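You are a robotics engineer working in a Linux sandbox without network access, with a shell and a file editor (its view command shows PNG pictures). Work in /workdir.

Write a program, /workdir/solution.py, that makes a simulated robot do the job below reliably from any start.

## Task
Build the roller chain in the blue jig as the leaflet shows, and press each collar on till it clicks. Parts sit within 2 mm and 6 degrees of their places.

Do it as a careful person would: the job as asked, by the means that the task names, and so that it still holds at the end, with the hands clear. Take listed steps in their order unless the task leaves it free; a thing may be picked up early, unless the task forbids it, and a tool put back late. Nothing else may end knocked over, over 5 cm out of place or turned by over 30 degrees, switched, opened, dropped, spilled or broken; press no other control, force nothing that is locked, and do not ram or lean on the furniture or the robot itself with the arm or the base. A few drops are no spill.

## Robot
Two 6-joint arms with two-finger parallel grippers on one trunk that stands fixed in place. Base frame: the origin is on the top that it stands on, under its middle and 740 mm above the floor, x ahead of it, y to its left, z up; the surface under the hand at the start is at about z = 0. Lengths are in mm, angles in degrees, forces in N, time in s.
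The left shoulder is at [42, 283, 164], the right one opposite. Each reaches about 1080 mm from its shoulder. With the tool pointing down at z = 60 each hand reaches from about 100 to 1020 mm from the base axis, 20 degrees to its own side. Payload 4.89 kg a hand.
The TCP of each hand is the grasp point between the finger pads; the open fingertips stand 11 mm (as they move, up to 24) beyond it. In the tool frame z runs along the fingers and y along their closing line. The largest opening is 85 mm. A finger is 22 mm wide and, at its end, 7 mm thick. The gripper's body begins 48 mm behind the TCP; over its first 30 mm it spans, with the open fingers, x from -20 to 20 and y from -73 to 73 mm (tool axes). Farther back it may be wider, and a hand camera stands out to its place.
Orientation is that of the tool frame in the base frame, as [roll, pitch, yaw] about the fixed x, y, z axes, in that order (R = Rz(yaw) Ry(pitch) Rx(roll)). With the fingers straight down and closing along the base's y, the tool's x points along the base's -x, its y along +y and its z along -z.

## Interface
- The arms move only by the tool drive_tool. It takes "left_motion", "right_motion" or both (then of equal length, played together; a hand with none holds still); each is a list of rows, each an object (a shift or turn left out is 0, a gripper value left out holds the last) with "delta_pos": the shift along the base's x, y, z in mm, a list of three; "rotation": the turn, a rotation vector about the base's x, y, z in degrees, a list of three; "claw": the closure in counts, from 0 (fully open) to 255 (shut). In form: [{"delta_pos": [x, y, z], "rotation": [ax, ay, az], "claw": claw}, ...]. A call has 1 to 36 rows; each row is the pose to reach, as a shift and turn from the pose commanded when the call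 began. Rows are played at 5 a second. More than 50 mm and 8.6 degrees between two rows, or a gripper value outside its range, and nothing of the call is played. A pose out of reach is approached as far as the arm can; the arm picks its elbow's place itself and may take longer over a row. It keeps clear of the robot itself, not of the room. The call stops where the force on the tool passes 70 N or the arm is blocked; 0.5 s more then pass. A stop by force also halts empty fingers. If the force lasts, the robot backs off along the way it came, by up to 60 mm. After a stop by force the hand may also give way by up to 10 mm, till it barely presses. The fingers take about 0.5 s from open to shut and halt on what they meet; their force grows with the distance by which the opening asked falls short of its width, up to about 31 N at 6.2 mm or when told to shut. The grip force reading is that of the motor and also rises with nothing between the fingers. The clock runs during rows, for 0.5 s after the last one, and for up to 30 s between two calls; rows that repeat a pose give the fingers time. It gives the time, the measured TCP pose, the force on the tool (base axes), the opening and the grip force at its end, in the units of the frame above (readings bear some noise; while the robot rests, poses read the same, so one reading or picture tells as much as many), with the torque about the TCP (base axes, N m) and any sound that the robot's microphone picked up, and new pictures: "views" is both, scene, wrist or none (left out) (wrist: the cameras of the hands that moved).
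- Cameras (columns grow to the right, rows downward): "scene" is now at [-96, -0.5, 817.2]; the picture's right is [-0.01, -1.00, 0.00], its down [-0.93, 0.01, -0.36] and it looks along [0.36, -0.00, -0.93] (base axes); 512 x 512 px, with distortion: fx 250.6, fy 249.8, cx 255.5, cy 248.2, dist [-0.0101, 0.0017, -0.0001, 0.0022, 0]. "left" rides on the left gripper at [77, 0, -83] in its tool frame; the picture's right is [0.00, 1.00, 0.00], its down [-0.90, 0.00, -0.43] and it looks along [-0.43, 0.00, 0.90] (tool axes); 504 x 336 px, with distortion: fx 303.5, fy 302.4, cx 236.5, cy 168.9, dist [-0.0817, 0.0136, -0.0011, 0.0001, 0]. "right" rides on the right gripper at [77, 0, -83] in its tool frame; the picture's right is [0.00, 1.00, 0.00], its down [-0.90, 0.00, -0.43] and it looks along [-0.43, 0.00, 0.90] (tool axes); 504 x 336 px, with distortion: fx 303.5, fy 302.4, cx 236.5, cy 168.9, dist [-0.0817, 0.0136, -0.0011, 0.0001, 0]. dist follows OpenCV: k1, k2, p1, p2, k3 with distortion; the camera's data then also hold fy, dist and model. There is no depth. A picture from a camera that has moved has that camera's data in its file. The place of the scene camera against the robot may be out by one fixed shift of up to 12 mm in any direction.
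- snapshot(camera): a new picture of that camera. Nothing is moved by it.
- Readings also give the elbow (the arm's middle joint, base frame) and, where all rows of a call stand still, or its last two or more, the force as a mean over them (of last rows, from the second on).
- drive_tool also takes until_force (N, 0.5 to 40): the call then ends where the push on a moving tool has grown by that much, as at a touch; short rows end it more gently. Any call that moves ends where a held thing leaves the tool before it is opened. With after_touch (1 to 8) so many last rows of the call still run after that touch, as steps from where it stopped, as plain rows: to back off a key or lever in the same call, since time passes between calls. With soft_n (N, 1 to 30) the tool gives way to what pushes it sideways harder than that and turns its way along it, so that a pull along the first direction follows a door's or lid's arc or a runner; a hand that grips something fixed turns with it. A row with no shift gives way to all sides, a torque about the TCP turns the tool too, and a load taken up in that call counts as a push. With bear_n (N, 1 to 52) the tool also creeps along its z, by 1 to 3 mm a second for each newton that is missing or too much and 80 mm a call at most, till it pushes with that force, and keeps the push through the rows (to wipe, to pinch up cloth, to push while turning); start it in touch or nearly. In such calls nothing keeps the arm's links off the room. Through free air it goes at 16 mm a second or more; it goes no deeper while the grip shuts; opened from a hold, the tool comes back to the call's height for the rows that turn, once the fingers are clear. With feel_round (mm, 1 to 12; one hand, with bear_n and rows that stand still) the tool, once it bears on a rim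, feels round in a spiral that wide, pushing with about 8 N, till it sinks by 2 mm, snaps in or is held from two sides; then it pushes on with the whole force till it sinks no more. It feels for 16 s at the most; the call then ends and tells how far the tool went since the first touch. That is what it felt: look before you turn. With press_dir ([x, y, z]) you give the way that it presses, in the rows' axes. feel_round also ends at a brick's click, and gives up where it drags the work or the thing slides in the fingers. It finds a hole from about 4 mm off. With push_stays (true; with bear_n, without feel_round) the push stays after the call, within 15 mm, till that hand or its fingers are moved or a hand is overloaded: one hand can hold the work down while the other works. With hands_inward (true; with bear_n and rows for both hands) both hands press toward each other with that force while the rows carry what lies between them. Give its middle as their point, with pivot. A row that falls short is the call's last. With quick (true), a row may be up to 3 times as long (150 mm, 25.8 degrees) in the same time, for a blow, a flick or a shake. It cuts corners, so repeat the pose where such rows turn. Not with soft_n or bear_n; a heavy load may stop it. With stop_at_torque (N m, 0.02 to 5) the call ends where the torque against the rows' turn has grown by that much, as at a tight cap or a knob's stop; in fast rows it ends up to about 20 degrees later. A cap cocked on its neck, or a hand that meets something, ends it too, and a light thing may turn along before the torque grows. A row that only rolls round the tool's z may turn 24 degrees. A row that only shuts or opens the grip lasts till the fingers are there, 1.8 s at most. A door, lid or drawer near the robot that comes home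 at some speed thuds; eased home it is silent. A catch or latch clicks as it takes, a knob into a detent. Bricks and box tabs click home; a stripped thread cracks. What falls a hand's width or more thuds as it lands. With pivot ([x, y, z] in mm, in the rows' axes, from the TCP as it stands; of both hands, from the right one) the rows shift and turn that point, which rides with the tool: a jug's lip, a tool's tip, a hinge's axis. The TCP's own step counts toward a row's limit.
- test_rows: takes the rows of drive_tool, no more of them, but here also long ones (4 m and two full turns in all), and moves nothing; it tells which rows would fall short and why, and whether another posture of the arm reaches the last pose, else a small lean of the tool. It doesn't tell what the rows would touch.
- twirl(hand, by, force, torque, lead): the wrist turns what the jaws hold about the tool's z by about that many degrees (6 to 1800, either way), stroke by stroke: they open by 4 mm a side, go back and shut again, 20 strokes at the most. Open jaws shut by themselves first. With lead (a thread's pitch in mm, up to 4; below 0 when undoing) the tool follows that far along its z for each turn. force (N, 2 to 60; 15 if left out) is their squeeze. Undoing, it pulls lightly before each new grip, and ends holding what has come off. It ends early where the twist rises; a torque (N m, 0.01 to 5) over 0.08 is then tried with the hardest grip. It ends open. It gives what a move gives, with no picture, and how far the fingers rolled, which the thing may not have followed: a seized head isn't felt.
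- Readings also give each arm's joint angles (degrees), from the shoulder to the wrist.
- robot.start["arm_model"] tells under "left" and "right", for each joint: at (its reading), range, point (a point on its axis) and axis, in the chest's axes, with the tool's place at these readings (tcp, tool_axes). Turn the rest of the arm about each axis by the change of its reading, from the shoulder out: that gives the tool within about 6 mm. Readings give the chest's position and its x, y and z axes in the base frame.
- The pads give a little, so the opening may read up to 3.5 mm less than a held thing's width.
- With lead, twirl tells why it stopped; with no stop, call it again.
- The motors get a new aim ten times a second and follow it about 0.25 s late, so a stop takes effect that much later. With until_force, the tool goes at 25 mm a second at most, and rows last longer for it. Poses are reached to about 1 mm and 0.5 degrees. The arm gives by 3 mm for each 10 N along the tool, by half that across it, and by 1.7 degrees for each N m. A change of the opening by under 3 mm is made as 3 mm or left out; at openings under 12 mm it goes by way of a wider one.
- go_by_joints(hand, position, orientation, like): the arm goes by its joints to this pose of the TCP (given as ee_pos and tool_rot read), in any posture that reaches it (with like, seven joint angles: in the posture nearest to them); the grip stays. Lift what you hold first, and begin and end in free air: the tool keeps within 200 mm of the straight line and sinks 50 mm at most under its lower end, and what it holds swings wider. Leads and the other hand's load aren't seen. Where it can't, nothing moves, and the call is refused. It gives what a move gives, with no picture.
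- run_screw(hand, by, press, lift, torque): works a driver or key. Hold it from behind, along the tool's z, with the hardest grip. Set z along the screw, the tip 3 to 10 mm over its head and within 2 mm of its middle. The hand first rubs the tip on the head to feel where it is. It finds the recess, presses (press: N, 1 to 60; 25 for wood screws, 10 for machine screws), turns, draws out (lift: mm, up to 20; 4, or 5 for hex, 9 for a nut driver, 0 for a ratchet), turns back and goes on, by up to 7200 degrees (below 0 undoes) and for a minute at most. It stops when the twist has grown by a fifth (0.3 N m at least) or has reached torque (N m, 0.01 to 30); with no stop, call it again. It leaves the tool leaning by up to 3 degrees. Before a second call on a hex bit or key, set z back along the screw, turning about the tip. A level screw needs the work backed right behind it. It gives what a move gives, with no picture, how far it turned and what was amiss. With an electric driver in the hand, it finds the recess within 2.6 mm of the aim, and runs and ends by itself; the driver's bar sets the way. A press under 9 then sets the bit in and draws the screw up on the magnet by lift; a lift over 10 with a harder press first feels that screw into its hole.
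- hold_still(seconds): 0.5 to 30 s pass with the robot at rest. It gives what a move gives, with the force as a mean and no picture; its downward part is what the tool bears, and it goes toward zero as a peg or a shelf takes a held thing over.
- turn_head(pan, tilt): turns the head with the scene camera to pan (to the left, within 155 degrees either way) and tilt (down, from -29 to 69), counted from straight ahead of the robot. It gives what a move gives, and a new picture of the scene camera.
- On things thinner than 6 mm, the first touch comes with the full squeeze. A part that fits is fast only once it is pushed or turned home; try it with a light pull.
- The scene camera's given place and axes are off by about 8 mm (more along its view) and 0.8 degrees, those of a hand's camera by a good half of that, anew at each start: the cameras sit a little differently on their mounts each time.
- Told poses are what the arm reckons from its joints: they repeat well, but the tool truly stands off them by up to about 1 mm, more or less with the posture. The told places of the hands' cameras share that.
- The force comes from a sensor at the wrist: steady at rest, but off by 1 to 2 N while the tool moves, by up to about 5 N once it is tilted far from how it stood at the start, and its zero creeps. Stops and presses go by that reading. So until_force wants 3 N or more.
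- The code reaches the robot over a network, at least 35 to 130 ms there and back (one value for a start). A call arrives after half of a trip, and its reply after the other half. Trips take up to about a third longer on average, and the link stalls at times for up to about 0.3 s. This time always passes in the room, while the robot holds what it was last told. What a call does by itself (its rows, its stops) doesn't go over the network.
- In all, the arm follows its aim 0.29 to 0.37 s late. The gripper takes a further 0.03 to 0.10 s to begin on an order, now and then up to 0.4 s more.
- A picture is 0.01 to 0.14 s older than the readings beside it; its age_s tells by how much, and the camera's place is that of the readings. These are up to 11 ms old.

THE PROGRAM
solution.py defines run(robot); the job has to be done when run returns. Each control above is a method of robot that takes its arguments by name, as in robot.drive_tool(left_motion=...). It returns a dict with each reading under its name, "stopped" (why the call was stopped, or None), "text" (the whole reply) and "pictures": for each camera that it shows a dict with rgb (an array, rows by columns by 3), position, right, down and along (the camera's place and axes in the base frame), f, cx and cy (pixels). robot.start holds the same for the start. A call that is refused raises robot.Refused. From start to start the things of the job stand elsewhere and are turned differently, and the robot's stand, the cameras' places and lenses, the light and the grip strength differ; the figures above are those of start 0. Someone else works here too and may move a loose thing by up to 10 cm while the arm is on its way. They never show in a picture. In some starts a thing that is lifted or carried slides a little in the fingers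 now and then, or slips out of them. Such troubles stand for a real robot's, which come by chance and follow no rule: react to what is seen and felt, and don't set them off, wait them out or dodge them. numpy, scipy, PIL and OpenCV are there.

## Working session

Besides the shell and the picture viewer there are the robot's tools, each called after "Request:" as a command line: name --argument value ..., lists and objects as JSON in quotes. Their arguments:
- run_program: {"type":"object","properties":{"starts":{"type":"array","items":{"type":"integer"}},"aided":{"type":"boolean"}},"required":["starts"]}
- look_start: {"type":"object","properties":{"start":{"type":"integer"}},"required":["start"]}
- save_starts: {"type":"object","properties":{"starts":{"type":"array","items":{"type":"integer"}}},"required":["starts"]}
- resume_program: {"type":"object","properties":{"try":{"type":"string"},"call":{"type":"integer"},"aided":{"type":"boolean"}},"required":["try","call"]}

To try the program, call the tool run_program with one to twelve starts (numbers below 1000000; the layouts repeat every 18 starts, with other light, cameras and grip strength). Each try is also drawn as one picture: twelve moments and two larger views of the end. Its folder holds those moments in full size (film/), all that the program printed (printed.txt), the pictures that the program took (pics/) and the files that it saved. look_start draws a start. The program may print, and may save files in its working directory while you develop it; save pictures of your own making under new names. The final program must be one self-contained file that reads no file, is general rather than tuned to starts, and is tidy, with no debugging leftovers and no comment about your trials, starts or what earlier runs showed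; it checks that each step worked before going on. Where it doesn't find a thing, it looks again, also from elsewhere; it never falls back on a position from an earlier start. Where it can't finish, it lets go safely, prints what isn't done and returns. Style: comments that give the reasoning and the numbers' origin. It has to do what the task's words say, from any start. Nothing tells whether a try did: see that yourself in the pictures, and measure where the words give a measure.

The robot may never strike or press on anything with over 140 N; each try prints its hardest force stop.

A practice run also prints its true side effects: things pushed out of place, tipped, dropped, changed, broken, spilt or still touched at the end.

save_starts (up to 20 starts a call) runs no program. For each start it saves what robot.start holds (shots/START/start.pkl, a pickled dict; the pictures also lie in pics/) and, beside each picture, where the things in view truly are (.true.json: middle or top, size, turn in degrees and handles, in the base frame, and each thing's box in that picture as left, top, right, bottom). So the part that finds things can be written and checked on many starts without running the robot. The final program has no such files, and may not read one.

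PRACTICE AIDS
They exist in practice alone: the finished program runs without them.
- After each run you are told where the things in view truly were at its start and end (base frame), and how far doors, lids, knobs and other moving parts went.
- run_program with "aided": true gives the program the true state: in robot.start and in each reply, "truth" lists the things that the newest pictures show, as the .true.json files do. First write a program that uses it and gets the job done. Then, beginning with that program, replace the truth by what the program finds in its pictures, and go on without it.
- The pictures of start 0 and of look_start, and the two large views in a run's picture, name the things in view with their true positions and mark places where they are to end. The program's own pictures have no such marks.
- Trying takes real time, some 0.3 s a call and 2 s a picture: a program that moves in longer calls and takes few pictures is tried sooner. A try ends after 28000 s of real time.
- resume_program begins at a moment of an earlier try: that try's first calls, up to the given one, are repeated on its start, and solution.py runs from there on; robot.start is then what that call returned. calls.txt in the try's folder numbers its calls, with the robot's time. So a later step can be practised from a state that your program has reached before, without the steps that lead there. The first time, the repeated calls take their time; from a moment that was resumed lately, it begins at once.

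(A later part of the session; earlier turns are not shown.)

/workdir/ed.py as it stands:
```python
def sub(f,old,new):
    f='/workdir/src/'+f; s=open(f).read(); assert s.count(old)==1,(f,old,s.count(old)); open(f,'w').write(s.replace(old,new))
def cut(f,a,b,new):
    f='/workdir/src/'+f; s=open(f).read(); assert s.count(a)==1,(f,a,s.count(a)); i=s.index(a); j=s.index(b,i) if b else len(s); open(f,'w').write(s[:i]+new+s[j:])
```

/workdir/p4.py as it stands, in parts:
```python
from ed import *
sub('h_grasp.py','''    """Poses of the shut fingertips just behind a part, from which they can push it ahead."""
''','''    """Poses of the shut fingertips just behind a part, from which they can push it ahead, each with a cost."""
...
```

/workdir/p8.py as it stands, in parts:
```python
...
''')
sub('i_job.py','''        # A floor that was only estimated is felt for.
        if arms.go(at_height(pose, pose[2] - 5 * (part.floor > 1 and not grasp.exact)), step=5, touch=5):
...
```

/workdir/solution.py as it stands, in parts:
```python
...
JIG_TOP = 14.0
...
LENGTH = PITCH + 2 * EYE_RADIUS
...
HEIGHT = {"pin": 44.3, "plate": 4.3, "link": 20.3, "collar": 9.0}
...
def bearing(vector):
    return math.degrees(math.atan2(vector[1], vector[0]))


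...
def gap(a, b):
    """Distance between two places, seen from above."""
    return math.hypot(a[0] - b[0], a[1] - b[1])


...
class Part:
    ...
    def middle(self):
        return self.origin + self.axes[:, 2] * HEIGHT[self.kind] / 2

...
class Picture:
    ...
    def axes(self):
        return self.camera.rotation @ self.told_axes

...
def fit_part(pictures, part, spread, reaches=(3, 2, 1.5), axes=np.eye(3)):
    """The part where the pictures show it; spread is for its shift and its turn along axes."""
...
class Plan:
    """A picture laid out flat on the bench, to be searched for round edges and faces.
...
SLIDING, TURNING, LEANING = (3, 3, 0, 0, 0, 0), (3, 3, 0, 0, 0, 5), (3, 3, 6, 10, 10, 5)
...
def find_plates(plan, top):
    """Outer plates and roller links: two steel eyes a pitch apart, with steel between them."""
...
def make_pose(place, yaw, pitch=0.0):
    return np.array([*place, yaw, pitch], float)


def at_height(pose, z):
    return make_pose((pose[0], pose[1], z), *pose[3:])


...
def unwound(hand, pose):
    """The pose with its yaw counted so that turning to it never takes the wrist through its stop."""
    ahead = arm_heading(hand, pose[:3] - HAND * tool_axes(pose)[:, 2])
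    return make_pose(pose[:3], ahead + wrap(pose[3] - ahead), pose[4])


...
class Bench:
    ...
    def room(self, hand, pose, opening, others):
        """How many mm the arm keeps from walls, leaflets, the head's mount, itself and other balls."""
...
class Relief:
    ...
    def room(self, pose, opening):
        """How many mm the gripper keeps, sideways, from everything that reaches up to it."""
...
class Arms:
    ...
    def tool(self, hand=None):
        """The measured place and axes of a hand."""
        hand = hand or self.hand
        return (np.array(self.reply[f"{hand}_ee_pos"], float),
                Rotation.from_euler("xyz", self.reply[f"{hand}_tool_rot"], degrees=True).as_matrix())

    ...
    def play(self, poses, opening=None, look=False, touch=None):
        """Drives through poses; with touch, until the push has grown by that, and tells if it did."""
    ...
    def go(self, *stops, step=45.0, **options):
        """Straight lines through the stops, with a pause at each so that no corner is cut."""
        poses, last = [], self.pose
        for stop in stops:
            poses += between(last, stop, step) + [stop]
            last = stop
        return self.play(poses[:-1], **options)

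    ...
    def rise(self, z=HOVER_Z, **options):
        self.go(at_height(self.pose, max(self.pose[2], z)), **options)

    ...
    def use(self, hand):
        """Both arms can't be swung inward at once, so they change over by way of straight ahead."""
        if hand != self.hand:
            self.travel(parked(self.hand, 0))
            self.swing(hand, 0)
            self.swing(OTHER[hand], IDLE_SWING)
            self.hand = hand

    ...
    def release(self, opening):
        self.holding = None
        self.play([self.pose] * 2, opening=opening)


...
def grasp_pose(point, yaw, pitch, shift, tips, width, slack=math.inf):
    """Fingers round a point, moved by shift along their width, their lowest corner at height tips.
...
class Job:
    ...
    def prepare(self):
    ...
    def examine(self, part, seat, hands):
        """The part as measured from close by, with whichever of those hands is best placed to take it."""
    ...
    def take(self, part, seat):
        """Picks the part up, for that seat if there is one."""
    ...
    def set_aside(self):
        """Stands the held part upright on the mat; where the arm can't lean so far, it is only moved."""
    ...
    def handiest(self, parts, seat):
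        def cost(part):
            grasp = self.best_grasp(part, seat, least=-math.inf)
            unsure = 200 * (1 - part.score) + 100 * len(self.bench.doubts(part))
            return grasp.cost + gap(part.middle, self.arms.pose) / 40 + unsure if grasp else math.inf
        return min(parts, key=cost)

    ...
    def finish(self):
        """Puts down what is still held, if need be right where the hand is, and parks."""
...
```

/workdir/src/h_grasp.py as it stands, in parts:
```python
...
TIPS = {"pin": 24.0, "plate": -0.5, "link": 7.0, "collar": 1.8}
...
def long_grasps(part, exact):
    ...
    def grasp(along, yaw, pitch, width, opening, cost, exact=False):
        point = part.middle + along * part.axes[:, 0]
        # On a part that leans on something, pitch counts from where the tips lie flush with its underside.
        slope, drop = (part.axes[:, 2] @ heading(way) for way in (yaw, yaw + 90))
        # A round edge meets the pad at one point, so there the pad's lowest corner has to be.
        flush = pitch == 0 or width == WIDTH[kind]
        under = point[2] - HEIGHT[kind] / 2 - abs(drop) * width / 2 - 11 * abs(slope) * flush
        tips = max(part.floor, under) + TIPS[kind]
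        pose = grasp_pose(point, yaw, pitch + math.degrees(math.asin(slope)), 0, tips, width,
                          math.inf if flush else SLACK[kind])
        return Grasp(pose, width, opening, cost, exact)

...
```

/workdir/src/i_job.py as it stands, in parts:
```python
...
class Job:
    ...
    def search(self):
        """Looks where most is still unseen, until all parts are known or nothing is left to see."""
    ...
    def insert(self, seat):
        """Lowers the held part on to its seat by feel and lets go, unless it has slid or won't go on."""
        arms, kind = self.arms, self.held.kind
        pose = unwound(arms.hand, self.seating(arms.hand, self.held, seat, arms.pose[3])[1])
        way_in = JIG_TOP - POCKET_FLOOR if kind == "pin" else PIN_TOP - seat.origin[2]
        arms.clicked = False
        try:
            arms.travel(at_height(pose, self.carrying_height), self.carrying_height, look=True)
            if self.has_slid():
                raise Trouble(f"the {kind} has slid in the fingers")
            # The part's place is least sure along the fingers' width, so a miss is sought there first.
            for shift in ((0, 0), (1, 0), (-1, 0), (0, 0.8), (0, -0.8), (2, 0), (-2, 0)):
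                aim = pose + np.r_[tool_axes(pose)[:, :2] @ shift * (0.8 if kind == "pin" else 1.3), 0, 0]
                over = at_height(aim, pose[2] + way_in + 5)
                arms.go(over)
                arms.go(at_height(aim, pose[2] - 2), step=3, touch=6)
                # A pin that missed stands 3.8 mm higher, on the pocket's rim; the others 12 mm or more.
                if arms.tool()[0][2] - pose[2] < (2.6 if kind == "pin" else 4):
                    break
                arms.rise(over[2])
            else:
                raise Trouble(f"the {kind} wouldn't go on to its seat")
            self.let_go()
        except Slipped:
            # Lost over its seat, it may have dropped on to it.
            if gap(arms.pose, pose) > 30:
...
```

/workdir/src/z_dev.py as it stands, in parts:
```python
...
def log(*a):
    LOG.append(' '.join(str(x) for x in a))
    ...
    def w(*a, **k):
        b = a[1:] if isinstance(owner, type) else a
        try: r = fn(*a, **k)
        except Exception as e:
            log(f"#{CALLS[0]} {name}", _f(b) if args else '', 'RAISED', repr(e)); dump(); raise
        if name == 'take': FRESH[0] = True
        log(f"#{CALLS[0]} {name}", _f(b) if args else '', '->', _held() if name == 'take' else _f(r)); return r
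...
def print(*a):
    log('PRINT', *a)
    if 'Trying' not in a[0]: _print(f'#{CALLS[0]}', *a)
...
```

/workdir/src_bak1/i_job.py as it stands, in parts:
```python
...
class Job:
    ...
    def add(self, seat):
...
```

View /workdir/v/a.png

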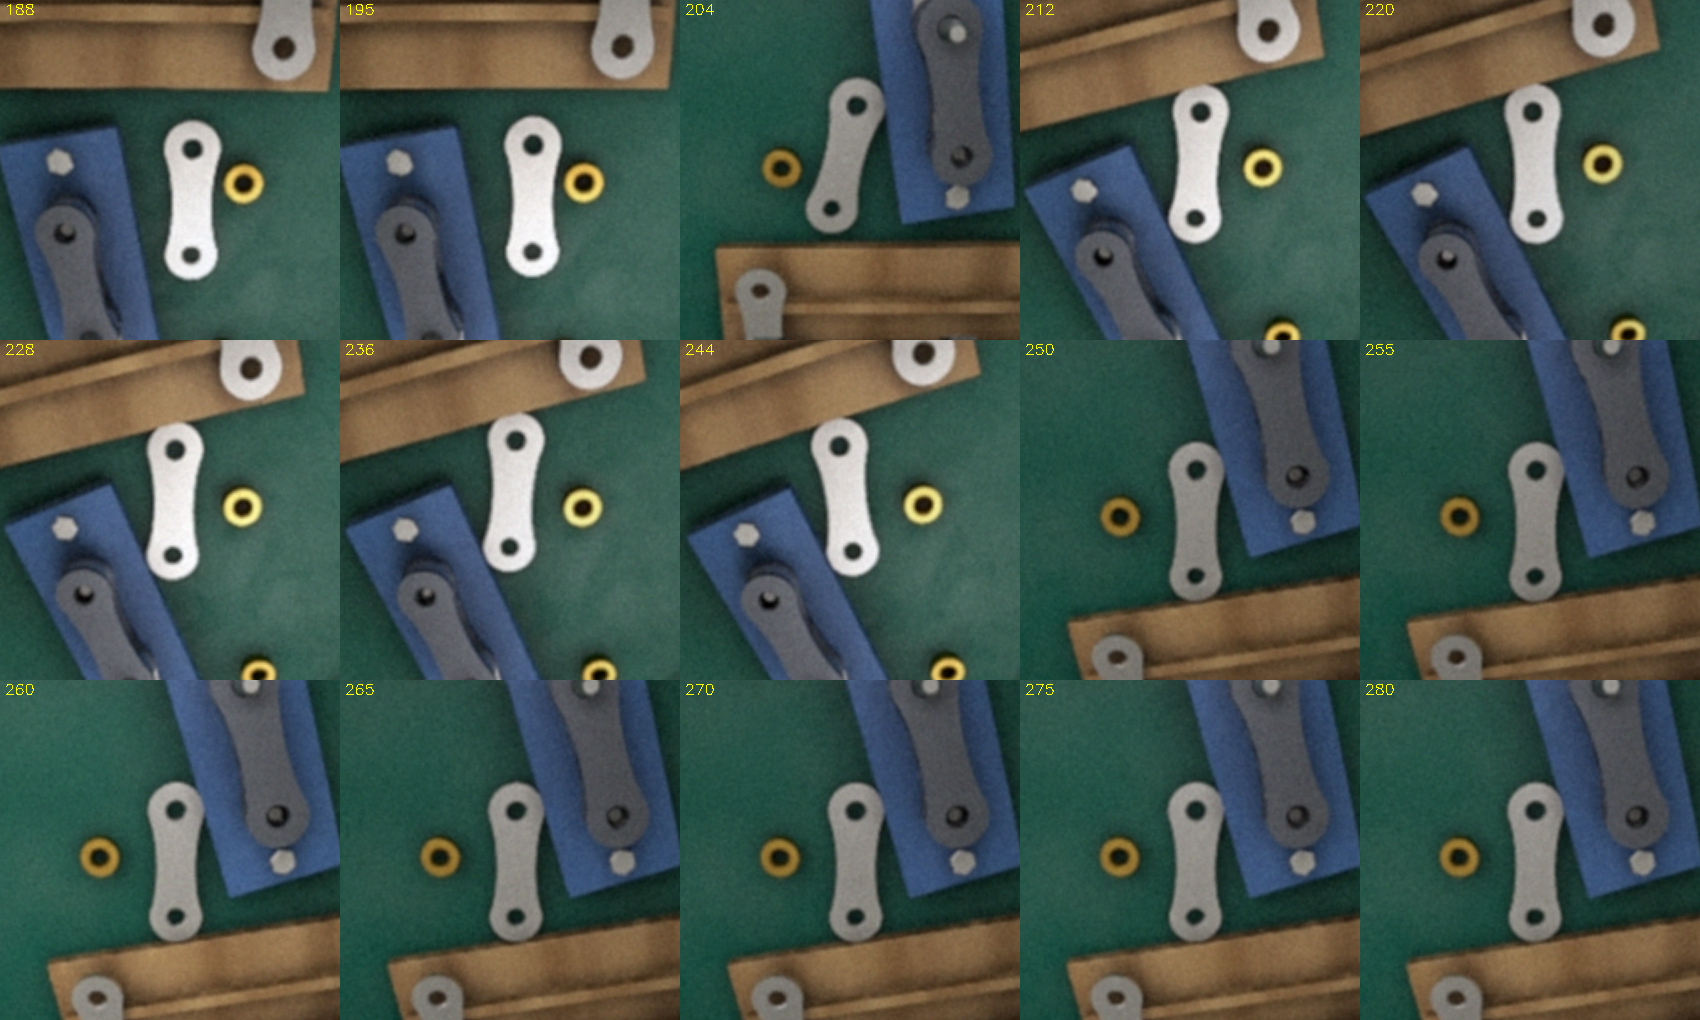

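```bash
cd /workdir && python3 - <<'E'
import glob,re
for f in sorted(glob.glob('runs/0[34]*/log.txt')):
    L=open(f).read().split('\n')
    for i,l in enumerate(L):
        if ' take (plate' in l and (('o85' in l) or 'not 74' in l):
            m=re.search(r'-> (.*)',l)
            rows=[x.strip() for x in L[max(0,i-6):i] if x.startswith('   #')]
            meas=[x for x in L[max(0,i-12):i] if ' measure ' in x]
            k=[j for j,x in enumerate(rows) if ' F[' in x]
            if not k: continue
            a=rows[k[-1]]; b=rows[k[-1]+1:]
            z=lambda s: re.search(r'\[[^,]*, [^,]*, ([^\]]*)\]',s).group(1); w=lambda s: re.search(r' w([\d.]+)',s).group(1)
            g=re.search(r'G\((.*)\)',l)
            print(f[5:17],l.split()[0],'FAIL' if 'RAISED' in l else 'ok  ',meas[-1].split('-> ')[1][5:] if meas else '', 'z',z(a),'T' if 'TOUCH' in a else '',[(z(x),w(x)) for x in b[:2]], g.group(1).split('[')[1].split(']')[0].split(',')[2:] if g else '')
E
```

```text
030_start75/ #147 ok   [213.6, -380.2, 18.2] y-90 l0 s0.88 z 28.9  [('28.7', '74.1')] [' 33.3', ' 179.8', ' -25.0']
031_start100 #157 ok   [307.8, -236.3, 2.2] y-89 l0 s0.98 z 14.2  [('15.0', '73.9')] [' 14.1', ' 180.6', ' -0.0']
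031_start93/ #152 ok   [213.3, -379.3, 18.2] y-90 l0 s0.86 z 28.0  [('28.2', '73.4')] [' 33.3', ' 180.0', ' -25.0']
031_start94/ #165 ok   [204.7, -163.7, 2.2] y-69 l0 s0.96 z 14.2  [('14.8', '74.1')] [' 14.1', ' 20.6', ' 0.0']
032_start123 #164 ok   [195.6, -104.4, 2.2] y-77 l0 s0.96 z 14.3  [('15.6', '74.0')] [' 14.1', ' 192.7', ' 0.0']
032_start129 #143 ok   [213.9, -380.2, 19.0] y-90 l1 s0.84 z 29.0  [('29.4', '74.1')] [' 34.0', ' 180.1', ' -25.1']
034_start128 #179 ok   [159.0, -297.4, 15.8] y168 l32 s0.94 z 27.1 T [('30.8', '74.1')] [' 30.1', ' 258.1', ' -27.0']
036_start130 #182 ok   [216.1, -123.9, 2.1] y-90 l0 s0.97 z 14.5  [('15.5', '74.0')] [' 14.1', ' -0.4', ' -0.0']
036_start130 #211 ok   [209.5, -42.5, 2.1] y-93 l0 s0.97 z 14.4  [('15.2', '74.0')] [' 14.1', ' -2.7', ' 0.0']
040_start131 #162 ok   [306.3, -212.0, 2.2] y-85 l0 s0.93 z 18.1  [('29.4', '22.1')] [' 17.7', ' 4.8', ' 38.0']
040_start131 #172 ok   [305.1, -204.7, 2.2] y-88 l0 s0.96 z 14.9  [('16.3', '74.0')] [' 15.0', ' 182.0', ' 5.0']
040_start131 #261 ok   [231.7, -398.8, 18.2] y-100 l0 s0.83 z 27.7  [('28.3', '74.0')] [' 32.4', ' 170.1', ' -15.0']
040_start131 #281 ok   [210.4, -163.8, 2.2] y-95 l0 s0.93 z 14.7  [('15.2', '74.0')] [' 14.1', ' -4.7', ' 0.0']
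040_start132 #298 ok   [299.8, -209.8, 10.1] y-86 l8 s0.66 z 21.4 T [('32.6', '32.6')] [' 21.0', ' 183.8', ' -41.6']
040_start134 #162 ok   [296.8, -214.9, 2.2] y-124 l0 s0.99 z 13.8  [('15.8', '74.0')] [' 14.1', ' -34.3', ' 0.0']
040_start134 #171 ok   [297.0, -214.0, 2.2] y-124 l0 s0.94 z 14.6  [('15.7', '74.0')] [' 14.1', ' 145.5', ' -0.0']
040_start134 #191 ok   [323.1, -125.0, 2.2] y-105 l0 s0.92 z 14.4  [('15.6', '74.0')] [' 14.1', ' -14.5', ' -0.0']
040_start136 #166 ok   [225.6, -427.7, 18.1] y105 l0 s0.83 z 28.4  [('28.8', '74.0')] [' 33.3', ' 195.4', ' -25.0']
040_start137 #189 ok   [309.5, -371.6, 2.2] y-105 l0 s0.88 z 15.2  [('16.1', '74.2')] [' 15.0', ' -15.2', ' 5.0']
040_start137 #307 ok   [322.5, -308.5, 2.2] y-90 l0 s1.00 z 13.7  [('15.4', '74.2')] [' 14.1', ' 0.0', ' 0.0']
041_start147 #161 ok   [213.8, -379.5, 18.2] y-90 l0 s0.91 z 29.3  [('29.5', '73.9')] [' 33.3', ' 179.8', ' -25.0']
041_start150 #180 ok   [304.8, -226.0, 11.9] y72 l90 s0.95 z 19.3  [('19.7', '73.6')] [' 19.0', ' 161.9', ' -35.0']
041_start158 #113 ok   [247.7, -147.2, 19.5] y84 l14 s0.96 z 26.8  [('30.6', '74.1')] [' 30.2', ' 354.5', ' -13.7']
044_start154 #183 ok   [225.5, -427.7, 18.2] y105 l0 s0.92 z 27.6  [('28.0', '74.1')] [' 33.3', ' 195.3', ' -25.0']
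044_start155 #245 ok   [309.7, -380.7, 2.2] y99 l0 s1.00 z 16.4  [('18.0', '74.1')] [' 16.4', ' 368.7', ' -15.0']
044_start155 #406 ok   [370.3, -123.7, 11.9] y127 l90 s0.99 z 18.5  [('18.9', '73.6')] [' 18.6', ' 36.6', ' -25.0']
044_start156 #193 FAIL [213.2, -209.1, 2.2] y-99 l0 s1.00 z 14.8  [('23.5', '57.1'), ('24.0', '84.8')] 
044_start156 #333 FAIL [223.8, -42.4, 2.2] y-94 l0 s0.91 z 16.8  [('23.9', '60.4'), ('24.6', '85.1')] 
044_start156 #339 ok   [224.2, -36.6, 2.2] y-95 l0 s0.91 z 16.7  [('17.4', '73.9')] [' 16.4', ' -5.1', ' 15.0']
044_start156 #347 ok   [217.0, -36.2, 2.2] y-90 l0 s0.97 z 14.5  [('15.0', '73.9')] [' 14.1', ' -0.0', ' 0.0']
044_start159 #235 ok   [226.0, -109.4, 2.2] y-88 l0 s0.87 z 15.4  [('22.1', '68.8')] [' 16.4', ' 181.9', ' -15.0']
044_start159 #244 ok   [225.9, -117.2, 2.2] y-87 l0 s0.95 z 16.2  [('18.2', '74.0')] [' 16.4', ' 3.1', ' 15.0']
044_start167 #150 ok   [306.6, -282.3, 11.9] y55 l90 s0.90 z 18.8  [('19.3', '73.4')] [' 19.0', ' -35.0', ' -35.0']
044_start167 #244 ok   [231.3, -398.9, 18.2] y-100 l0 s0.88 z 27.8  [('28.0', '74.1')] [' 32.4', ' 170.3', ' -15.0']
044_start172 #125 ok   [310.5, -404.6, 18.2] y105 l0 s0.93 z 25.3  [('25.7', '74.0')] [' 30.1', ' 195.3', ' 0.0']
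044_start172 #143 ok   [226.3, -316.1, 2.2] y-77 l0 s0.96 z 14.0  [('15.6', '74.0')] [' 14.1', ' 193.4', ' -0.0']
044_start172 #153 ok   [226.6, -316.3, 2.2] y-76 l0 s0.96 z 16.1  [('17.8', '74.0')] [' 16.4', ' 13.8', ' 15.0']
044_start172 #251 ok   [225.0, -427.1, 18.2] y-75 l0 s1.00 z 28.7  [('29.0', '74.0')] [' 33.7', ' 15.3', ' 38.0']
```

```bash
cd /workdir && cat mk.sh && cat > exp_end.py <<'E'

def run(robot):
    job = Job(robot); arms = job.arms
    try:
        job.prepare(); job.search()
        arms.use("left")
        part = job.handiest([p for p in job.bench.loose if p.kind == "plate"], None)
        job.take(part, None); job.set_aside()
        arms.use("left")
        part = job.examine(job.bench.loose[-1], None, ["left"])
        for off, pitch, target, dz in product((0, 1.5), (0, 15), (58, 0), (0.7, 0, -1.0)):
            yaw = bearing(part.axes[:, 0]) + 90
            poses = [unwound("left", grasp_pose(part.middle + off * part.axes[:, 0], y, pitch, 0, -0.5 + dz, LENGTH)) for y in (yaw, yaw + 180)]
            pose = min(poses, key=lambda p: abs(p[3] - arms.pose[3]) + 1000 * (arms.room("left", p, 85) < 5))
            try:
                arms.go(at_height(pose, 35), opening=85)
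                touched = arms.go(pose, step=5, touch=5)
                z0 = arms.tool()[0][2]
                arms.play([arms.pose] * 2, opening=target)
                res = (round(arms.width, 1), round(arms.tool()[0][2], 1), arms.reply["left_wrist_force"])
            except Trouble as t:
                res = str(t)[:60]
            print(off, pitch, target, dz, 'aim %.1f z %.1f' % (pose[2], z0), touched, res)
            arms.release(85); arms.rise(look=True)
            picture = arms.picture
            part = fit_part([picture], part, TURNING, (12, 8, 5, 3, 2))
            if part.score < 0.7:
                part = job.examine(part, None, ["left"])
    except Exception:
        import traceback; print(traceback.format_exc()[-800:])
    job.finish()
E
./mk.sh final >/dev/null; cat exp_end.py >> solution.py; python3 -c "import ast;ast.parse(open('/workdir/solution.py').read())"
```

```text
#!/bin/bash
# mk.sh [final | drop probability]
cd /workdir
if [ "$1" = final ]; then cat $(ls src/[a-y]_*.py) > solution.py; else cat src/[a-z]_*.py > solution.py; echo "DROP = ${1:-0.0}" >> solution.py; fi
python3 -m py_compile solution.py && wc -l solution.py
```

Request:
run_program --starts '[156,159]' --aided true

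```text
start 156: the program ran to its end; ended at 420 s after 160 calls; force stops 1, the hardest at 70 N; side effects: none; picture: runs/045_start156/film.png
truly, at the start (base frame, mm): chain pin middle [322.0, -120.0, 22.0], turned -129.0 degrees; chain pin middle [415.0, 125.0, 22.0], turned -79.0 degrees; outer plate middle [207.0, -303.0, 18.0], turned -100.0 degrees; chain pin middle [263.0, 78.0, 22.0], turned 54.0 degrees; outer plate middle [251.0, -310.0, 18.0], turned -100.0 degrees; chain pin middle [300.0, 20.0, 22.0], turned 22.0 degrees; outer plate middle [294.0, -317.0, 18.0], turned -100.0 degrees; roller link middle [162.0, -25.0, 10.0], turned 16.0 degrees; roller link middle [392.0, -188.0, 10.0], turned 98.0 degrees; roller link middle [198.0, 62.0, 10.0], turned -173.0 degrees; collar middle [377.0, -92.0, 5.0], turned -106.0 degrees; leaflet middle [575.0, -91.0, 133.0], turned -85.0 degrees; plate rest middle [229.0, -306.0, 8.0], turned -100.0 degrees; white pin board middle [315.0, 155.0, 9.0], turned -90.0 degrees
truly, at the end (base frame, mm): chain pin middle [322.0, -120.0, 22.0], turned -129.0 degrees; outer plate middle [164.0, -295.0, 18.0], turned -100.0 degrees; chain pin middle [415.0, 125.0, 22.0], turned -79.0 degrees; outer plate middle [207.0, -303.0, 18.0], turned -100.0 degrees; chain pin middle [263.0, 78.0, 22.0], turned 54.0 degrees; outer plate middle [377.0, -444.0, 2.0], turned -96.0 degrees; chain pin middle [300.0, 20.0, 22.0], turned 22.0 degrees; outer plate middle [294.0, -317.0, 18.0], turned -100.0 degrees; roller link middle [162.0, -25.0, 10.0], turned 16.0 degrees; roller link middle [392.0, -188.0, 10.0], turned 98.0 degrees; roller link middle [198.0, 62.0, 10.0], turned -173.0 degrees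; collar middle [210.0, -128.0, 5.0], turned -167.0 degrees; collar middle [170.0, -93.0, 5.0], turned 66.0 degrees; collar middle [196.0, -217.0, 5.0], turned -89.0 degrees; collar middle [377.0, -92.0, 5.0], turned -106.0 degrees
0 0 58 0.7 aim 14.8 z 14.9 False (55.4, np.float64(22.7), [-2.7, 1.1, 15.3])
0 0 58 0 aim 14.1 z 14.2 False (73.9, np.float64(14.7), [-0.6, 0.1, 1.4])
0 0 58 -1.0 aim 13.1 z 13.6 False (73.9, np.float64(14.7), [-0.5, 0.4, 2.5])
0 0 0 0.7 aim 14.8 z 14.7 False (73.9, np.float64(15.5), [-0.2, -1.2, 2.4])
0 0 0 0 aim 14.1 z 13.5 False (73.9, np.float64(14.7), [-0.1, -0.1, 3.1])
0 0 0 -1.0 aim 13.1 z 12.8 False (73.9, np.float64(14.6), [-0.7, 1.1, 4.8])
0 15 58 0.7 aim 17.1 z 17.0 False (56.1, np.float64(23.9), [2.0, 2.3, 13.6])
0 15 58 0 aim 16.4 z 16.5 False (56.4, np.float64(23.7), [0.4, 2.3, 14.9])
0 15 58 -1.0 aim 15.4 z 15.6 False (55.1, np.float64(24.2), [1.0, 0.5, 16.7])
0 15 0 0.7 aim 17.1 z 16.8 False stopped in row 1 (left hand): the held thing left the tool; 
0 15 0 0 aim 16.4 z 16.9 False stopped in row 1 (left hand): the force on the tool passed i
0 15 0 -1.0 aim 15.4 z 15.6 False (0.0, np.float64(28.0), [-0.9, 3.8, 22.8])
1.5 0 58 0.7 aim 14.8 z 15.2 False (55.4, np.float64(22.7), [-1.9, 0.3, 15.0])
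1.5 0 58 0 aim 14.1 z 13.6 False (73.9, np.float64(14.7), [-0.8, 1.3, 2.8])
1.5 0 58 -1.0 aim 13.1 z 12.5 False (73.9, np.float64(14.5), [-0.5, 0.3, 4.5])
1.5 0 0 0.7 aim 14.8 z 14.5 False (73.9, np.float64(15.2), [-0.8, 0.3, 3.8])
1.5 0 0 0 aim 14.1 z 13.7 False (73.9, np.float64(14.9), [-0.8, 0.8, 3.1])
1.5 0 0 -1.0 aim 13.1 z 12.9 False (73.9, np.float64(14.5), [-0.7, 1.2, 4.3])
1.5 15 58 0.7 aim 17.1 z 17.1 False (55.1, np.float64(23.9), [-1.9, -0.5, 11.4])
1.5 15 58 0 aim 16.4 z 16.4 False stopped in row 2 (left hand): the held thing left the tool; 
1.5 15 58 -1.0 aim 15.4 z 15.3 False (56.1, np.float64(24.3), [-2.6, 1.6, 14.3])
1.5 15 0 0.7 aim 17.1 z 16.9 False (0.0, np.float64(27.9), [-2.4, 2.7, 19.2])
Traceback (most recent call last):
  File "solution.py", line 2075, in run
    part = job.examine(part, None, ["left"])
  File "solution.py", line 1717, in examine
    raise Trouble(f"the {part.kind} isn't where it was")
<run_path>.Trouble: the plate isn't where it was

start 159: the program ran to its end; ended at 457 s after 173 calls; force stops 2, the hardest at 70 N; side effects: none; picture: runs/045_start159/film.png
truly, at the start (base frame, mm): outer plate middle [255.0, -378.0, 18.0], turned -124.0 degrees; outer plate middle [292.0, -402.0, 18.0], turned -124.0 degrees; outer plate middle [328.0, -427.0, 18.0], turned -124.0 degrees; roller link middle [341.0, -189.0, 10.0], turned 92.0 degrees; roller link middle [405.0, -145.0, 10.0], turned -111.0 degrees; roller link middle [151.0, -203.0, 10.0], turned -2.0 degrees; leaflet middle [564.0, -8.0, 133.0], turned -92.0 degrees; plate rest middle [274.0, -390.0, 8.0], turned -124.0 degrees; white pin board middle [315.0, 155.0, 9.0], turned -90.0 degrees; sanding pad middle [375.0, 335.0, 13.0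]; leaflet middle [629.0, 470.0, 133.0], turned -90.0 degrees
truly, at the end (base frame, mm): chain pin middle [354.0, -27.0, 22.0], turned 25.0 degrees; outer plate middle [218.0, -344.0, 18.0], turned -130.0 degrees; chain pin middle [116.0, 15.0, 22.0], turned -62.0 degrees; outer plate middle [322.0, -333.0, 2.0], turned -146.0 degrees; chain pin middle [368.0, 79.0, 22.0], turned -41.0 degrees; outer plate middle [259.0, -433.0, 12.0], turned -103.0 degrees; chain pin middle [309.0, 220.0, 22.0], turned -53.0 degrees; outer plate middle [316.0, -429.0, 18.0], turned -139.0 degrees; roller link middle [341.0, -189.0, 10.0], turned 92.0 degrees; roller link middle [405.0, -145.0, 10.0], turned -111.0 degrees; roller link middle [151.0, -203.0, 10.0], turned -2.0 degrees; collar middle [407.0, -67.0, 5.0], turned -132.0 degrees; collar middle [233.0, -158.0, 8.0], turned -90.0 degrees; collar middle [212.0, 47.0, 5.0], turned 110.0 degrees; collar middle [359.0, -61.0, 5.0], turned -99.0 degrees
0 0 58 0.7 aim 14.8 z 15.4 False (74.0, np.float64(16.1), [0.0, -1.0, 3.6])
0 0 58 0 aim 14.1 z 14.3 False (74.0, np.float64(15.8), [-0.8, 1.5, 4.3])
0 0 58 -1.0 aim 13.1 z 13.8 False (74.0, np.float64(16.0), [-0.8, 0.6, 5.6])
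0 0 0 0.7 aim 14.8 z 15.0 False (74.0, np.float64(15.7), [-0.1, 0.9, 3.4])
0 0 0 0 aim 14.1 z 13.7 False (74.0, np.float64(16.0), [-0.3, -2.4, 4.6])
0 0 0 -1.0 aim 13.1 z 13.3 False (74.0, np.float64(16.0), [-0.6, -1.8, 6.6])
0 15 58 0.7 aim 17.1 z 17.4 False (56.4, np.float64(25.0), [0.3, 0.9, 14.4])
0 15 58 0 aim 16.4 z 16.5 False (56.8, np.float64(24.6), [2.2, -0.6, 16.4])
0 15 58 -1.0 aim 15.4 z 15.2 False (56.4, np.float64(24.8), [1.8, 1.9, 16.5])
0 15 0 0.7 aim 17.1 z 16.5 False (0.0, np.float64(28.2), [5.5, 3.3, 21.1])
0 15 0 0 aim 16.4 z 16.2 False stopped in row 1 (left hand): the force on the tool passed i
0 15 0 -1.0 aim 15.4 z 15.5 False (0.0, np.float64(29.4), [6.6, 3.3, 27.1])
1.5 0 58 0.7 aim 14.8 z 26.2 True (58.4, np.float64(27.6), [0.1, 0.9, 3.9])
1.5 0 58 0 aim 14.1 z 19.0 True (59.6, np.float64(26.7), [-2.0, -0.5, 15.4])
1.5 0 58 -1.0 aim 13.1 z 19.1 True (60.4, np.float64(26.4), [-7.1, -3.2, 14.3])
1.5 0 0 0.7 aim 14.8 z 19.3 True (0.0, np.float64(28.3), [3.6, 6.2, 19.1])
1.5 0 0 0 aim 14.1 z 19.2 True (0.0, np.float64(28.2), [0.0, 6.3, 19.6])
1.5 0 0 -1.0 aim 13.1 z 18.8 True stopped in row 4 (left hand): the force on the tool passed i
1.5 15 58 0.7 aim 17.1 z 16.4 False (56.4, np.float64(25.0), [-0.6, -1.1, 15.5])
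1.5 15 58 0 aim 16.4 z 16.6 False stopped in row 3 (left hand): the held thing left the tool; 
1.5 15 58 -1.0 aim 15.4 z 16.0 False (57.2, np.float64(24.7), [-0.3, -5.0, 17.6])
1.5 15 0 0.7 aim 17.1 z 17.3 False (0.0, np.float64(29.1), [-1.4, -1.8, 22.6])
1.5 15 0 0 aim 16.4 z 16.6 False (0.0, np.float64(28.8), [1.6, -0.4, 24.2])
1.5 15 0 -1.0 aim 15.4 z 21.8 True (0.0, np.float64(30.0), [2.7, 0.5, 16.5])
```

```bash
cd /workdir && cat > exp_end.py <<'E'

def run(robot):
    job = Job(robot); arms = job.arms
    try:
        job.prepare(); job.search()
        arms.use("left")
        part = job.handiest([p for p in job.bench.loose if p.kind == "plate"], None)
        job.take(part, None); job.set_aside()
        arms.use("left")
        part = job.examine(job.bench.loose[-1], None, ["left"])
        home = part.middle
        for pitch, slack, dz in product((5, 15, 25, -25), (0.8, 0.0), (0, -1.0, -2.0)):
            yaw = bearing(part.axes[:, 0]) + 90
            poses = [unwound("left", grasp_pose(part.middle, y, pitch, 0, -0.5 + dz, LENGTH, slack)) for y in (yaw, yaw + 180)]
            pose = min(poses, key=lambda p: abs(p[3] - arms.pose[3]) + 1000 * (arms.room("left", p, 85) < 5))
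            try:
                arms.go(at_height(pose, 40), opening=85)
                touched = arms.go(pose, step=5, touch=5)
                z0 = arms.tool()[0][2]
                arms.play([arms.pose] * 2, opening=64)
                res = (round(arms.width, 1), round(float(arms.tool()[0][2]), 1), arms.reply["left_wrist_force"])
                if arms.width > 70:
                    arms.go(at_height(arms.pose, arms.pose[2] + 15), at_height(arms.pose, arms.pose[2] + 0.5))
                    res += (round(arms.width, 1),)
            except Trouble as t:
                res = str(t)[:60]
            print(pitch, slack, dz, 'aim %.1f z %.1f' % (pose[2], z0), touched, res)
            arms.release(85); arms.rise(); arms.go(make_pose((*part.middle[:2], 90), pose[3]), look=True)
            picture = arms.picture
            part = fit_part([picture], part, TURNING, (12, 8, 5, 3, 2))
            if part.score < 0.7:
                found = [p for p in find_plates(Plan(picture), HEIGHT["plate"]) if p.score > 0.7]
                part = min(found, key=lambda p: gap(p.middle, part.middle))
    except Exception:
        import traceback; print(traceback.format_exc()[-800:])
    job.finish()
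E
./mk.sh final >/dev/null; cat exp_end.py >> solution.py
```

```text
(no output)
```

Request:
run_program --starts '[156,159]' --aided true

```text
start 156: the program ran to its end; ended at 462 s after 209 calls; force stops 0; side effects: none; picture: runs/046_start156/film.png
truly, at the start (base frame, mm): chain pin middle [322.0, -120.0, 22.0], turned -129.0 degrees; chain pin middle [415.0, 125.0, 22.0], turned -79.0 degrees; outer plate middle [207.0, -303.0, 18.0], turned -100.0 degrees; chain pin middle [263.0, 78.0, 22.0], turned 54.0 degrees; outer plate middle [251.0, -310.0, 18.0], turned -100.0 degrees; chain pin middle [300.0, 20.0, 22.0], turned 22.0 degrees; outer plate middle [294.0, -317.0, 18.0], turned -100.0 degrees; roller link middle [162.0, -25.0, 10.0], turned 16.0 degrees; roller link middle [392.0, -188.0, 10.0], turned 98.0 degrees; roller link middle [198.0, 62.0, 10.0], turned -173.0 degrees; collar middle [377.0, -92.0, 5.0], turned -106.0 degrees; leaflet middle [575.0, -91.0, 133.0], turned -85.0 degrees; plate rest middle [229.0, -306.0, 8.0], turned -100.0 degrees; white pin board middle [315.0, 155.0, 9.0], turned -90.0 degrees
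truly, at the end (base frame, mm): chain pin middle [322.0, -120.0, 22.0], turned -129.0 degrees; outer plate middle [164.0, -295.0, 18.0], turned -100.0 degrees; chain pin middle [415.0, 125.0, 22.0], turned -79.0 degrees; outer plate middle [207.0, -303.0, 18.0], turned -100.0 degrees; chain pin middle [263.0, 78.0, 22.0], turned 54.0 degrees; outer plate middle [390.0, -368.0, 2.0], turned -102.0 degrees; chain pin middle [300.0, 20.0, 22.0], turned 22.0 degrees; outer plate middle [294.0, -317.0, 18.0], turned -100.0 degrees; roller link middle [162.0, -25.0, 10.0], turned 16.0 degrees; roller link middle [392.0, -188.0, 10.0], turned 98.0 degrees; roller link middle [198.0, 62.0, 10.0], turned -173.0 degrees; collar middle [210.0, -128.0, 5.0], turned -167.0 degrees; collar middle [170.0, -93.0, 5.0], turned 66.0 degrees; collar middle [196.0, -217.0, 5.0], turned -89.0 degrees; collar middle [377.0, -92.0, 5.0], turned -106.0 degrees
5 0.8 0 aim 15.0 z 14.8 False (73.9, 15.3, [0.1, -0.1, 1.8], 73.9)
5 0.8 -1.0 aim 14.0 z 13.8 False (73.9, 15.5, [-0.3, 0.7, 4.0], 73.9)
5 0.8 -2.0 aim 13.0 z 13.5 False (73.9, 15.5, [1.0, 0.2, 4.4], 73.9)
5 0.0 0 aim 15.0 z 15.1 False (73.9, 15.7, [-0.2, 0.4, 2.4], 73.9)
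5 0.0 -1.0 aim 14.0 z 13.8 False (73.9, 15.3, [-0.9, 1.0, 4.2], 73.9)
5 0.0 -2.0 aim 13.0 z 12.9 False (73.9, 15.6, [-1.8, -0.4, 5.2], 73.6)
15 0.8 0 aim 16.4 z 16.1 False (73.9, 17.0, [0.0, 0.0, 2.8], 73.9)
15 0.8 -1.0 aim 15.4 z 15.0 False (73.9, 16.8, [-0.4, 0.1, 4.2], 73.9)
15 0.8 -2.0 aim 14.4 z 14.4 False (73.9, 16.8, [-0.4, 1.2, 5.9], 73.9)
15 0.0 0 aim 16.4 z 16.5 False (73.9, 16.8, [-0.6, 0.2, 0.5], 73.9)
15 0.0 -1.0 aim 15.4 z 15.7 False (73.9, 17.0, [-0.4, 0.2, 2.7], 73.9)
15 0.0 -2.0 aim 14.4 z 14.3 False (73.9, 16.8, [-0.4, 0.1, 5.1], 73.9)
25 0.8 0 aim 17.3 z 17.7 False stopped in row 1 (left hand): the held thing left the tool; 
25 0.8 -1.0 aim 16.3 z 16.0 False (73.9, 17.7, [-0.9, 0.2, 4.7], 73.9)
25 0.8 -2.0 aim 15.3 z 15.5 False (73.9, 17.8, [-1.2, 0.4, 4.6], 73.9)
25 0.0 0 aim 17.3 z 18.2 False (73.9, 18.5, [0.5, -0.5, 1.3], 73.9)
25 0.0 -1.0 aim 16.3 z 15.6 False (73.9, 17.7, [-0.6, -0.6, 3.2], 73.9)
25 0.0 -2.0 aim 15.3 z 15.9 False (73.9, 17.7, [-0.9, 0.7, 4.4], 73.9)
-25 0.8 0 aim 17.3 z 16.0 False (73.9, 17.8, [-0.6, -2.5, 2.9], 73.9)
-25 0.8 -1.0 aim 16.3 z 16.8 False (73.9, 17.8, [-0.5, 0.6, 2.5], 73.9)
-25 0.8 -2.0 aim 15.3 z 16.2 False (73.9, 17.8, [-0.5, -0.2, 4.1], 73.9)
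-25 0.0 0 aim 17.3 z 17.2 False (73.9, 17.8, [0.2, -1.8, 1.8], 73.9)
-25 0.0 -1.0 aim 16.3 z 15.9 False (73.9, 17.8, [-0.7, 0.3, 4.8], 73.9)
-25 0.0 -2.0 aim 15.3 z 14.6 False (73.9, 17.6, [-0.8, -0.4, 5.8], 73.9)

start 159: the program ran to its end; ended at 463 s after 208 calls; force stops 0; side effects: none; picture: runs/046_start159/film.png
truly, at the start (base frame, mm): outer plate middle [255.0, -378.0, 18.0], turned -124.0 degrees; outer plate middle [292.0, -402.0, 18.0], turned -124.0 degrees; outer plate middle [328.0, -427.0, 18.0], turned -124.0 degrees; roller link middle [341.0, -189.0, 10.0], turned 92.0 degrees; roller link middle [405.0, -145.0, 10.0], turned -111.0 degrees; roller link middle [151.0, -203.0, 10.0], turned -2.0 degrees; leaflet middle [564.0, -8.0, 133.0], turned -92.0 degrees; plate rest middle [274.0, -390.0, 8.0], turned -124.0 degrees; white pin board middle [315.0, 155.0, 9.0], turned -90.0 degrees; sanding pad middle [375.0, 335.0, 13.0]; leaflet middle [629.0, 470.0, 133.0], turned -90.0 degrees
truly, at the end (base frame, mm): chain pin middle [354.0, -27.0, 22.0], turned 25.0 degrees; outer plate middle [219.0, -353.0, 18.0], turned -124.0 degrees; chain pin middle [116.0, 15.0, 22.0], turned -62.0 degrees; outer plate middle [395.0, -307.0, 2.0], turned -127.0 degrees; chain pin middle [368.0, 79.0, 22.0], turned -41.0 degrees; outer plate middle [292.0, -402.0, 18.0], turned -124.0 degrees; chain pin middle [309.0, 220.0, 22.0], turned -53.0 degrees; outer plate middle [328.0, -427.0, 18.0], turned -124.0 degrees; roller link middle [341.0, -189.0, 10.0], turned 92.0 degrees; roller link middle [405.0, -145.0, 10.0], turned -111.0 degrees; roller link middle [151.0, -203.0, 10.0], turned -2.0 degrees; collar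 middle [407.0, -67.0, 5.0], turned -132.0 degrees; collar middle [233.0, -158.0, 8.0], turned -90.0 degrees; collar middle [212.0, 47.0, 5.0], turned 110.0 degrees; collar middle [359.0, -61.0, 5.0], turned -99.0 degrees
5 0.8 0 aim 15.0 z 15.2 False (74.0, 16.9, [0.2, 0.8, 5.1], 74.0)
5 0.8 -1.0 aim 14.0 z 14.2 False (74.0, 16.7, [-0.2, 2.3, 6.1], 74.0)
5 0.8 -2.0 aim 13.0 z 13.2 False (74.0, 16.7, [-0.7, 0.7, 8.0], 74.0)
5 0.0 0 aim 15.0 z 15.4 False (73.6, 16.9, [-0.4, -0.5, 3.6], 73.6)
5 0.0 -1.0 aim 14.0 z 14.7 False stopped in row 3 (left hand): the held thing left the tool; 
5 0.0 -2.0 aim 13.0 z 13.0 False (74.0, 16.6, [-0.7, 0.9, 7.9], 74.0)
15 0.8 0 aim 16.4 z 16.3 False (74.0, 18.2, [0.3, -0.4, 4.1], 74.0)
15 0.8 -1.0 aim 15.4 z 15.3 False (74.0, 18.2, [-0.7, -1.0, 5.8], 74.0)
15 0.8 -2.0 aim 14.4 z 14.0 False (74.0, 18.2, [0.0, -1.2, 8.3], 74.0)
15 0.0 0 aim 16.4 z 16.6 False (74.0, 18.1, [-0.5, -1.0, 3.5], 74.0)
15 0.0 -1.0 aim 15.4 z 15.4 False (74.0, 18.0, [0.3, 0.2, 5.7], 74.0)
15 0.0 -2.0 aim 14.4 z 14.2 False (74.0, 18.2, [-0.6, -0.2, 7.5], 74.0)
25 0.8 0 aim 17.3 z 17.8 False (74.0, 19.2, [-1.4, 0.3, 4.5], 74.0)
25 0.8 -1.0 aim 16.3 z 16.6 False stopped in row 4 (left hand): the held thing left the tool; 
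25 0.8 -2.0 aim 15.3 z 15.4 False stopped in row 3 (left hand): the held thing left the tool; 
25 0.0 0 aim 17.3 z 17.6 False (74.0, 18.9, [-0.4, -1.0, 3.0], 74.0)
25 0.0 -1.0 aim 16.3 z 16.2 False (74.0, 19.0, [1.3, -0.7, 4.7], 74.0)
25 0.0 -2.0 aim 15.3 z 15.6 False (74.0, 19.0, [1.8, 0.3, 6.4], 74.0)
-25 0.8 0 aim 17.3 z 17.0 False (74.0, 19.2, [-0.8, 2.5, 6.3], 74.0)
-25 0.8 -1.0 aim 16.3 z 16.1 False (74.0, 19.0, [-1.1, 2.6, 8.8], 74.0)
-25 0.8 -2.0 aim 15.3 z 15.0 False (74.0, 19.2, [-0.6, 2.1, 10.4], 74.0)
-25 0.0 0 aim 17.3 z 17.3 False (74.0, 19.0, [-0.1, 1.9, 6.6], 74.0)
-25 0.0 -1.0 aim 16.3 z 16.2 False (74.0, 19.0, [-1.3, 2.7, 8.8], 74.0)
-25 0.0 -2.0 aim 15.3 z 15.7 False (74.0, 19.1, [-1.3, 2.0, 9.8], 74.0)
```

```bash
cd /workdir && grep -n -B8 -A12 "passed its limit" runs/044_start159/log.txt | cut -c1-200 | head -40; grep -h "passed its limit" runs/0[34]*/log.txt | grep "^   #" | cut -c1-120; grep -c "passed its limit" runs/0[34]*/log.txt | grep -v ":0"
```

```text
124-#81 measure  -> plate[328.4, -426.5, 18.2] y56 l0 s0.97
125-   #82 t275 r n3 [328.7, -426.7, 59.7] y56 w30.8   
126-   #83 t277 r n6 [328.6, -426.8, 40.3] y56 w30.8 F[-1.2, -0.1, 0.0]  
127-   #84 t278 r n4 [328.7, -426.8, 40.4] y56 w18.4   
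128-#84 take (plate[329.0, -426.3, 18.2] y-124 l0 s0.98, plate[-50.0, 0.0, 16.2] y0 l0 s1.00) -> plate[-0.0, 0.0, 22.2] y-180 l180 s0.97 G(right [328.4, -426.5, 39.8, 55.9, -0.0] o31 c1 E)
129-   #85 t282 r n14 [265.1, -138.8, 93.2] y90 w18.4   PIC
130-#85 has_slid () -> False
131-   #86 t283 r n3 [265.0, -139.0, 84.5] y90 w18.4   
132:   #87 t287 r n18 [265.7, -139.0, 39.9] y90 w18.4 F[-1.0, 0.5, -0.5] TOUCH  stopped in row 18 (right hand): the force on the tool passed its limit at 70 N (the readings are from after the stop); t
133:#87 insert (plate[-50.0, 0.0, 16.2] y0 l0 s1.00) RAISED Trouble('stopped in row 18 (right hand): the force on the tool passed its limit at 70 N (the readings are from after the stop); the commande
134:PRINT Trying again, as stopped in row 18 (right hand): the force on the tool passed its limit at 70 N (the readings are from after the stop); the commanded pose is now the measured one.
135-   #88 t289 r n4 [265.6, -139.1, 89.7] y90 w18.4   
136-   #89 t292 r n12 [148.1, -60.1, 38.2] y90 w18.4   
137-   #90 t294 r n11 [148.4, -59.6, 26.0] y90 w18.4 F[-1.0, 0.0, 0.7] TOUCH 
138-   #91 t296 r n4 [148.4, -59.6, 26.0] y90 w30.8   
139-   #92 t298 r n4 [148.0, -60.2, 89.7] y90 w30.8   
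140-#92 set_aside () -> None
141-#92 handiest ((plate[255.3, -377.1, 18.2] y56 l0 s1.00, plate[218.9, -352.5, 18.2] y-124 l0 s1.00, plate[292.0, -402.2, 18.2] y56 l0 s1.00, plate[148.4, -59.5, 2.2] y90 l0 s1.00), plate[-50.0, 0.0
142-   #93 t300 r n5 [147.9, -15.2, 189.6] y90 w30.8   PIC
143-#93 look_at (plate[148.4, -59.5, 2.2] y90 l0 s1.00, G(right [148.4, -59.5, 23.8, 90.0, 0.0] o31 c0 E), 190) -> (pic, plate[148.6, -60.1, 2.2] y-90 l0 s1.00)
144-   #94 t304 r n5 [148.3, -60.5, 90.1] y90 w30.8   PIC
145-#94 look_at (plate[148.6, -60.1, 2.2] y-90 l0 s1.00, G(right [148.6, -60.1, 23.8, 90.0, -0.0] o31 c0 E), 90.00) -> (pic, plate[148.5, -59.5, 2.2] y-90 l0 s0.99)
146-#94 measure  -> plate[148.5, -59.7, 2.2] y-90 l0 s0.97
   #146 t472 r n4 [368.6, -518.8, 40.3] y-71 w21.6  TOUCH  stopped in row 2 (right hand): the force on the tool passed i
   #105 t326 l n4 [282.4, -153.0, 37.3] y-113 w42.5  TOUCH  stopped in row 3 (left hand): the force on the tool passed i
   #35 t137 r n4 [269.2, -129.0, 38.7] y-90 w16.8  TOUCH  stopped in row 1 (right hand): the force on the tool passed it
   #79 t247 r n4 [475.5, -256.7, 40.3] y-72 w18.5  TOUCH  stopped in row 1 (right hand): the force on the tool passed it
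   #87 t287 r n18 [265.7, -139.0, 39.9] y90 w18.4 F[-1.0, 0.5, -0.5] TOUCH  stopped in row 18 (right hand): the force on
runs/040_start137/log.txt:3
runs/041_start143/log.txt:3
runs/041_start149/log.txt:3
runs/041_start151/log.txt:3
runs/044_start159/log.txt:3
```

```bash
cd /workdir && python3 - <<'E'
from ed import *
sub('h_grasp.py','''        tips = max(part.floor, under) + TIPS[kind]
''','''        # Wide fingers still come down as they shut, and have to be on the floor before they meet a plate's ends.
        tips = max(part.floor, under) + TIPS[kind] - (kind == "plate" and width == LENGTH)
''')
sub('i_job.py','''        arms.clicked = False
        try:
''','''        # Fingertips that meet the fixed jig can jolt the wrist hard, so the lower plates slide the last 2.5 mm.
        lowest = pose[2] + (2.5 if seat.origin[2] == JIG_TOP else -2)
        arms.clicked = False
        try:
''')
sub('i_job.py','''at_height(aim, pose[2] - 2), step=3''','''at_height(aim, lowest), step=3''')
sub('i_job.py','''(2.6 if kind == "pin" else 4):''','''(2.6 if kind == "pin" else 4.5):''')
E
./mk.sh final; awk 'length>120{print FILENAME": "FNR}' solution.py; python3 -m pyflakes solution.py 2>&1 | head; python3 - <<'E'
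import ast,re
s=open('/workdir/solution.py').read(); t=ast.parse(s)
from collections import Counter
w=Counter(re.findall(r'[A-Za-z_][A-Za-z_0-9]*',s))
names=set()
for n in ast.walk(t):
    if isinstance(n,(ast.FunctionDef,ast.ClassDef)): names.add(n.name)
    if isinstance(n,ast.Name) and isinstance(n.ctx,ast.Store): names.add(n.id)
    if isinstance(n,ast.Attribute) and isinstance(n.ctx,ast.Store): names.add(n.attr)
    if isinstance(n,ast.arg): names.add(n.arg)
    if isinstance(n,ast.alias): names.add(n.name.split('.')[0])
print([n for n in names if w[n]<2])
# unused locals per function
for f in ast.walk(t):
    if isinstance(f,ast.FunctionDef):
        st={n.id for n in ast.walk(f) if isinstance(n,ast.Name) and isinstance(n.ctx,ast.Store)}|{a.arg for a in f.args.args}
        ld={n.id for n in ast.walk(f) if isinstance(n,ast.Name) and isinstance(n.ctx,ast.Load)}
        u=st-ld-{'_','self','cls'}
        if u: print(f.name,u)
E
grep -n -i "start\b\|trial\|run[s ]" solution.py | grep "#\|\"\"\"" | head -20
```

```text
2050 solution.py
python3.13: No module named pyflakes
['run', 'numpy']
755:# From robot.start["arm_model"].
1254:        """Stops on the shortest roomy way to goal that runs no lower than lowest."""
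1301:        """Parks both hands, which start over the leaflets: straight up first."""
```

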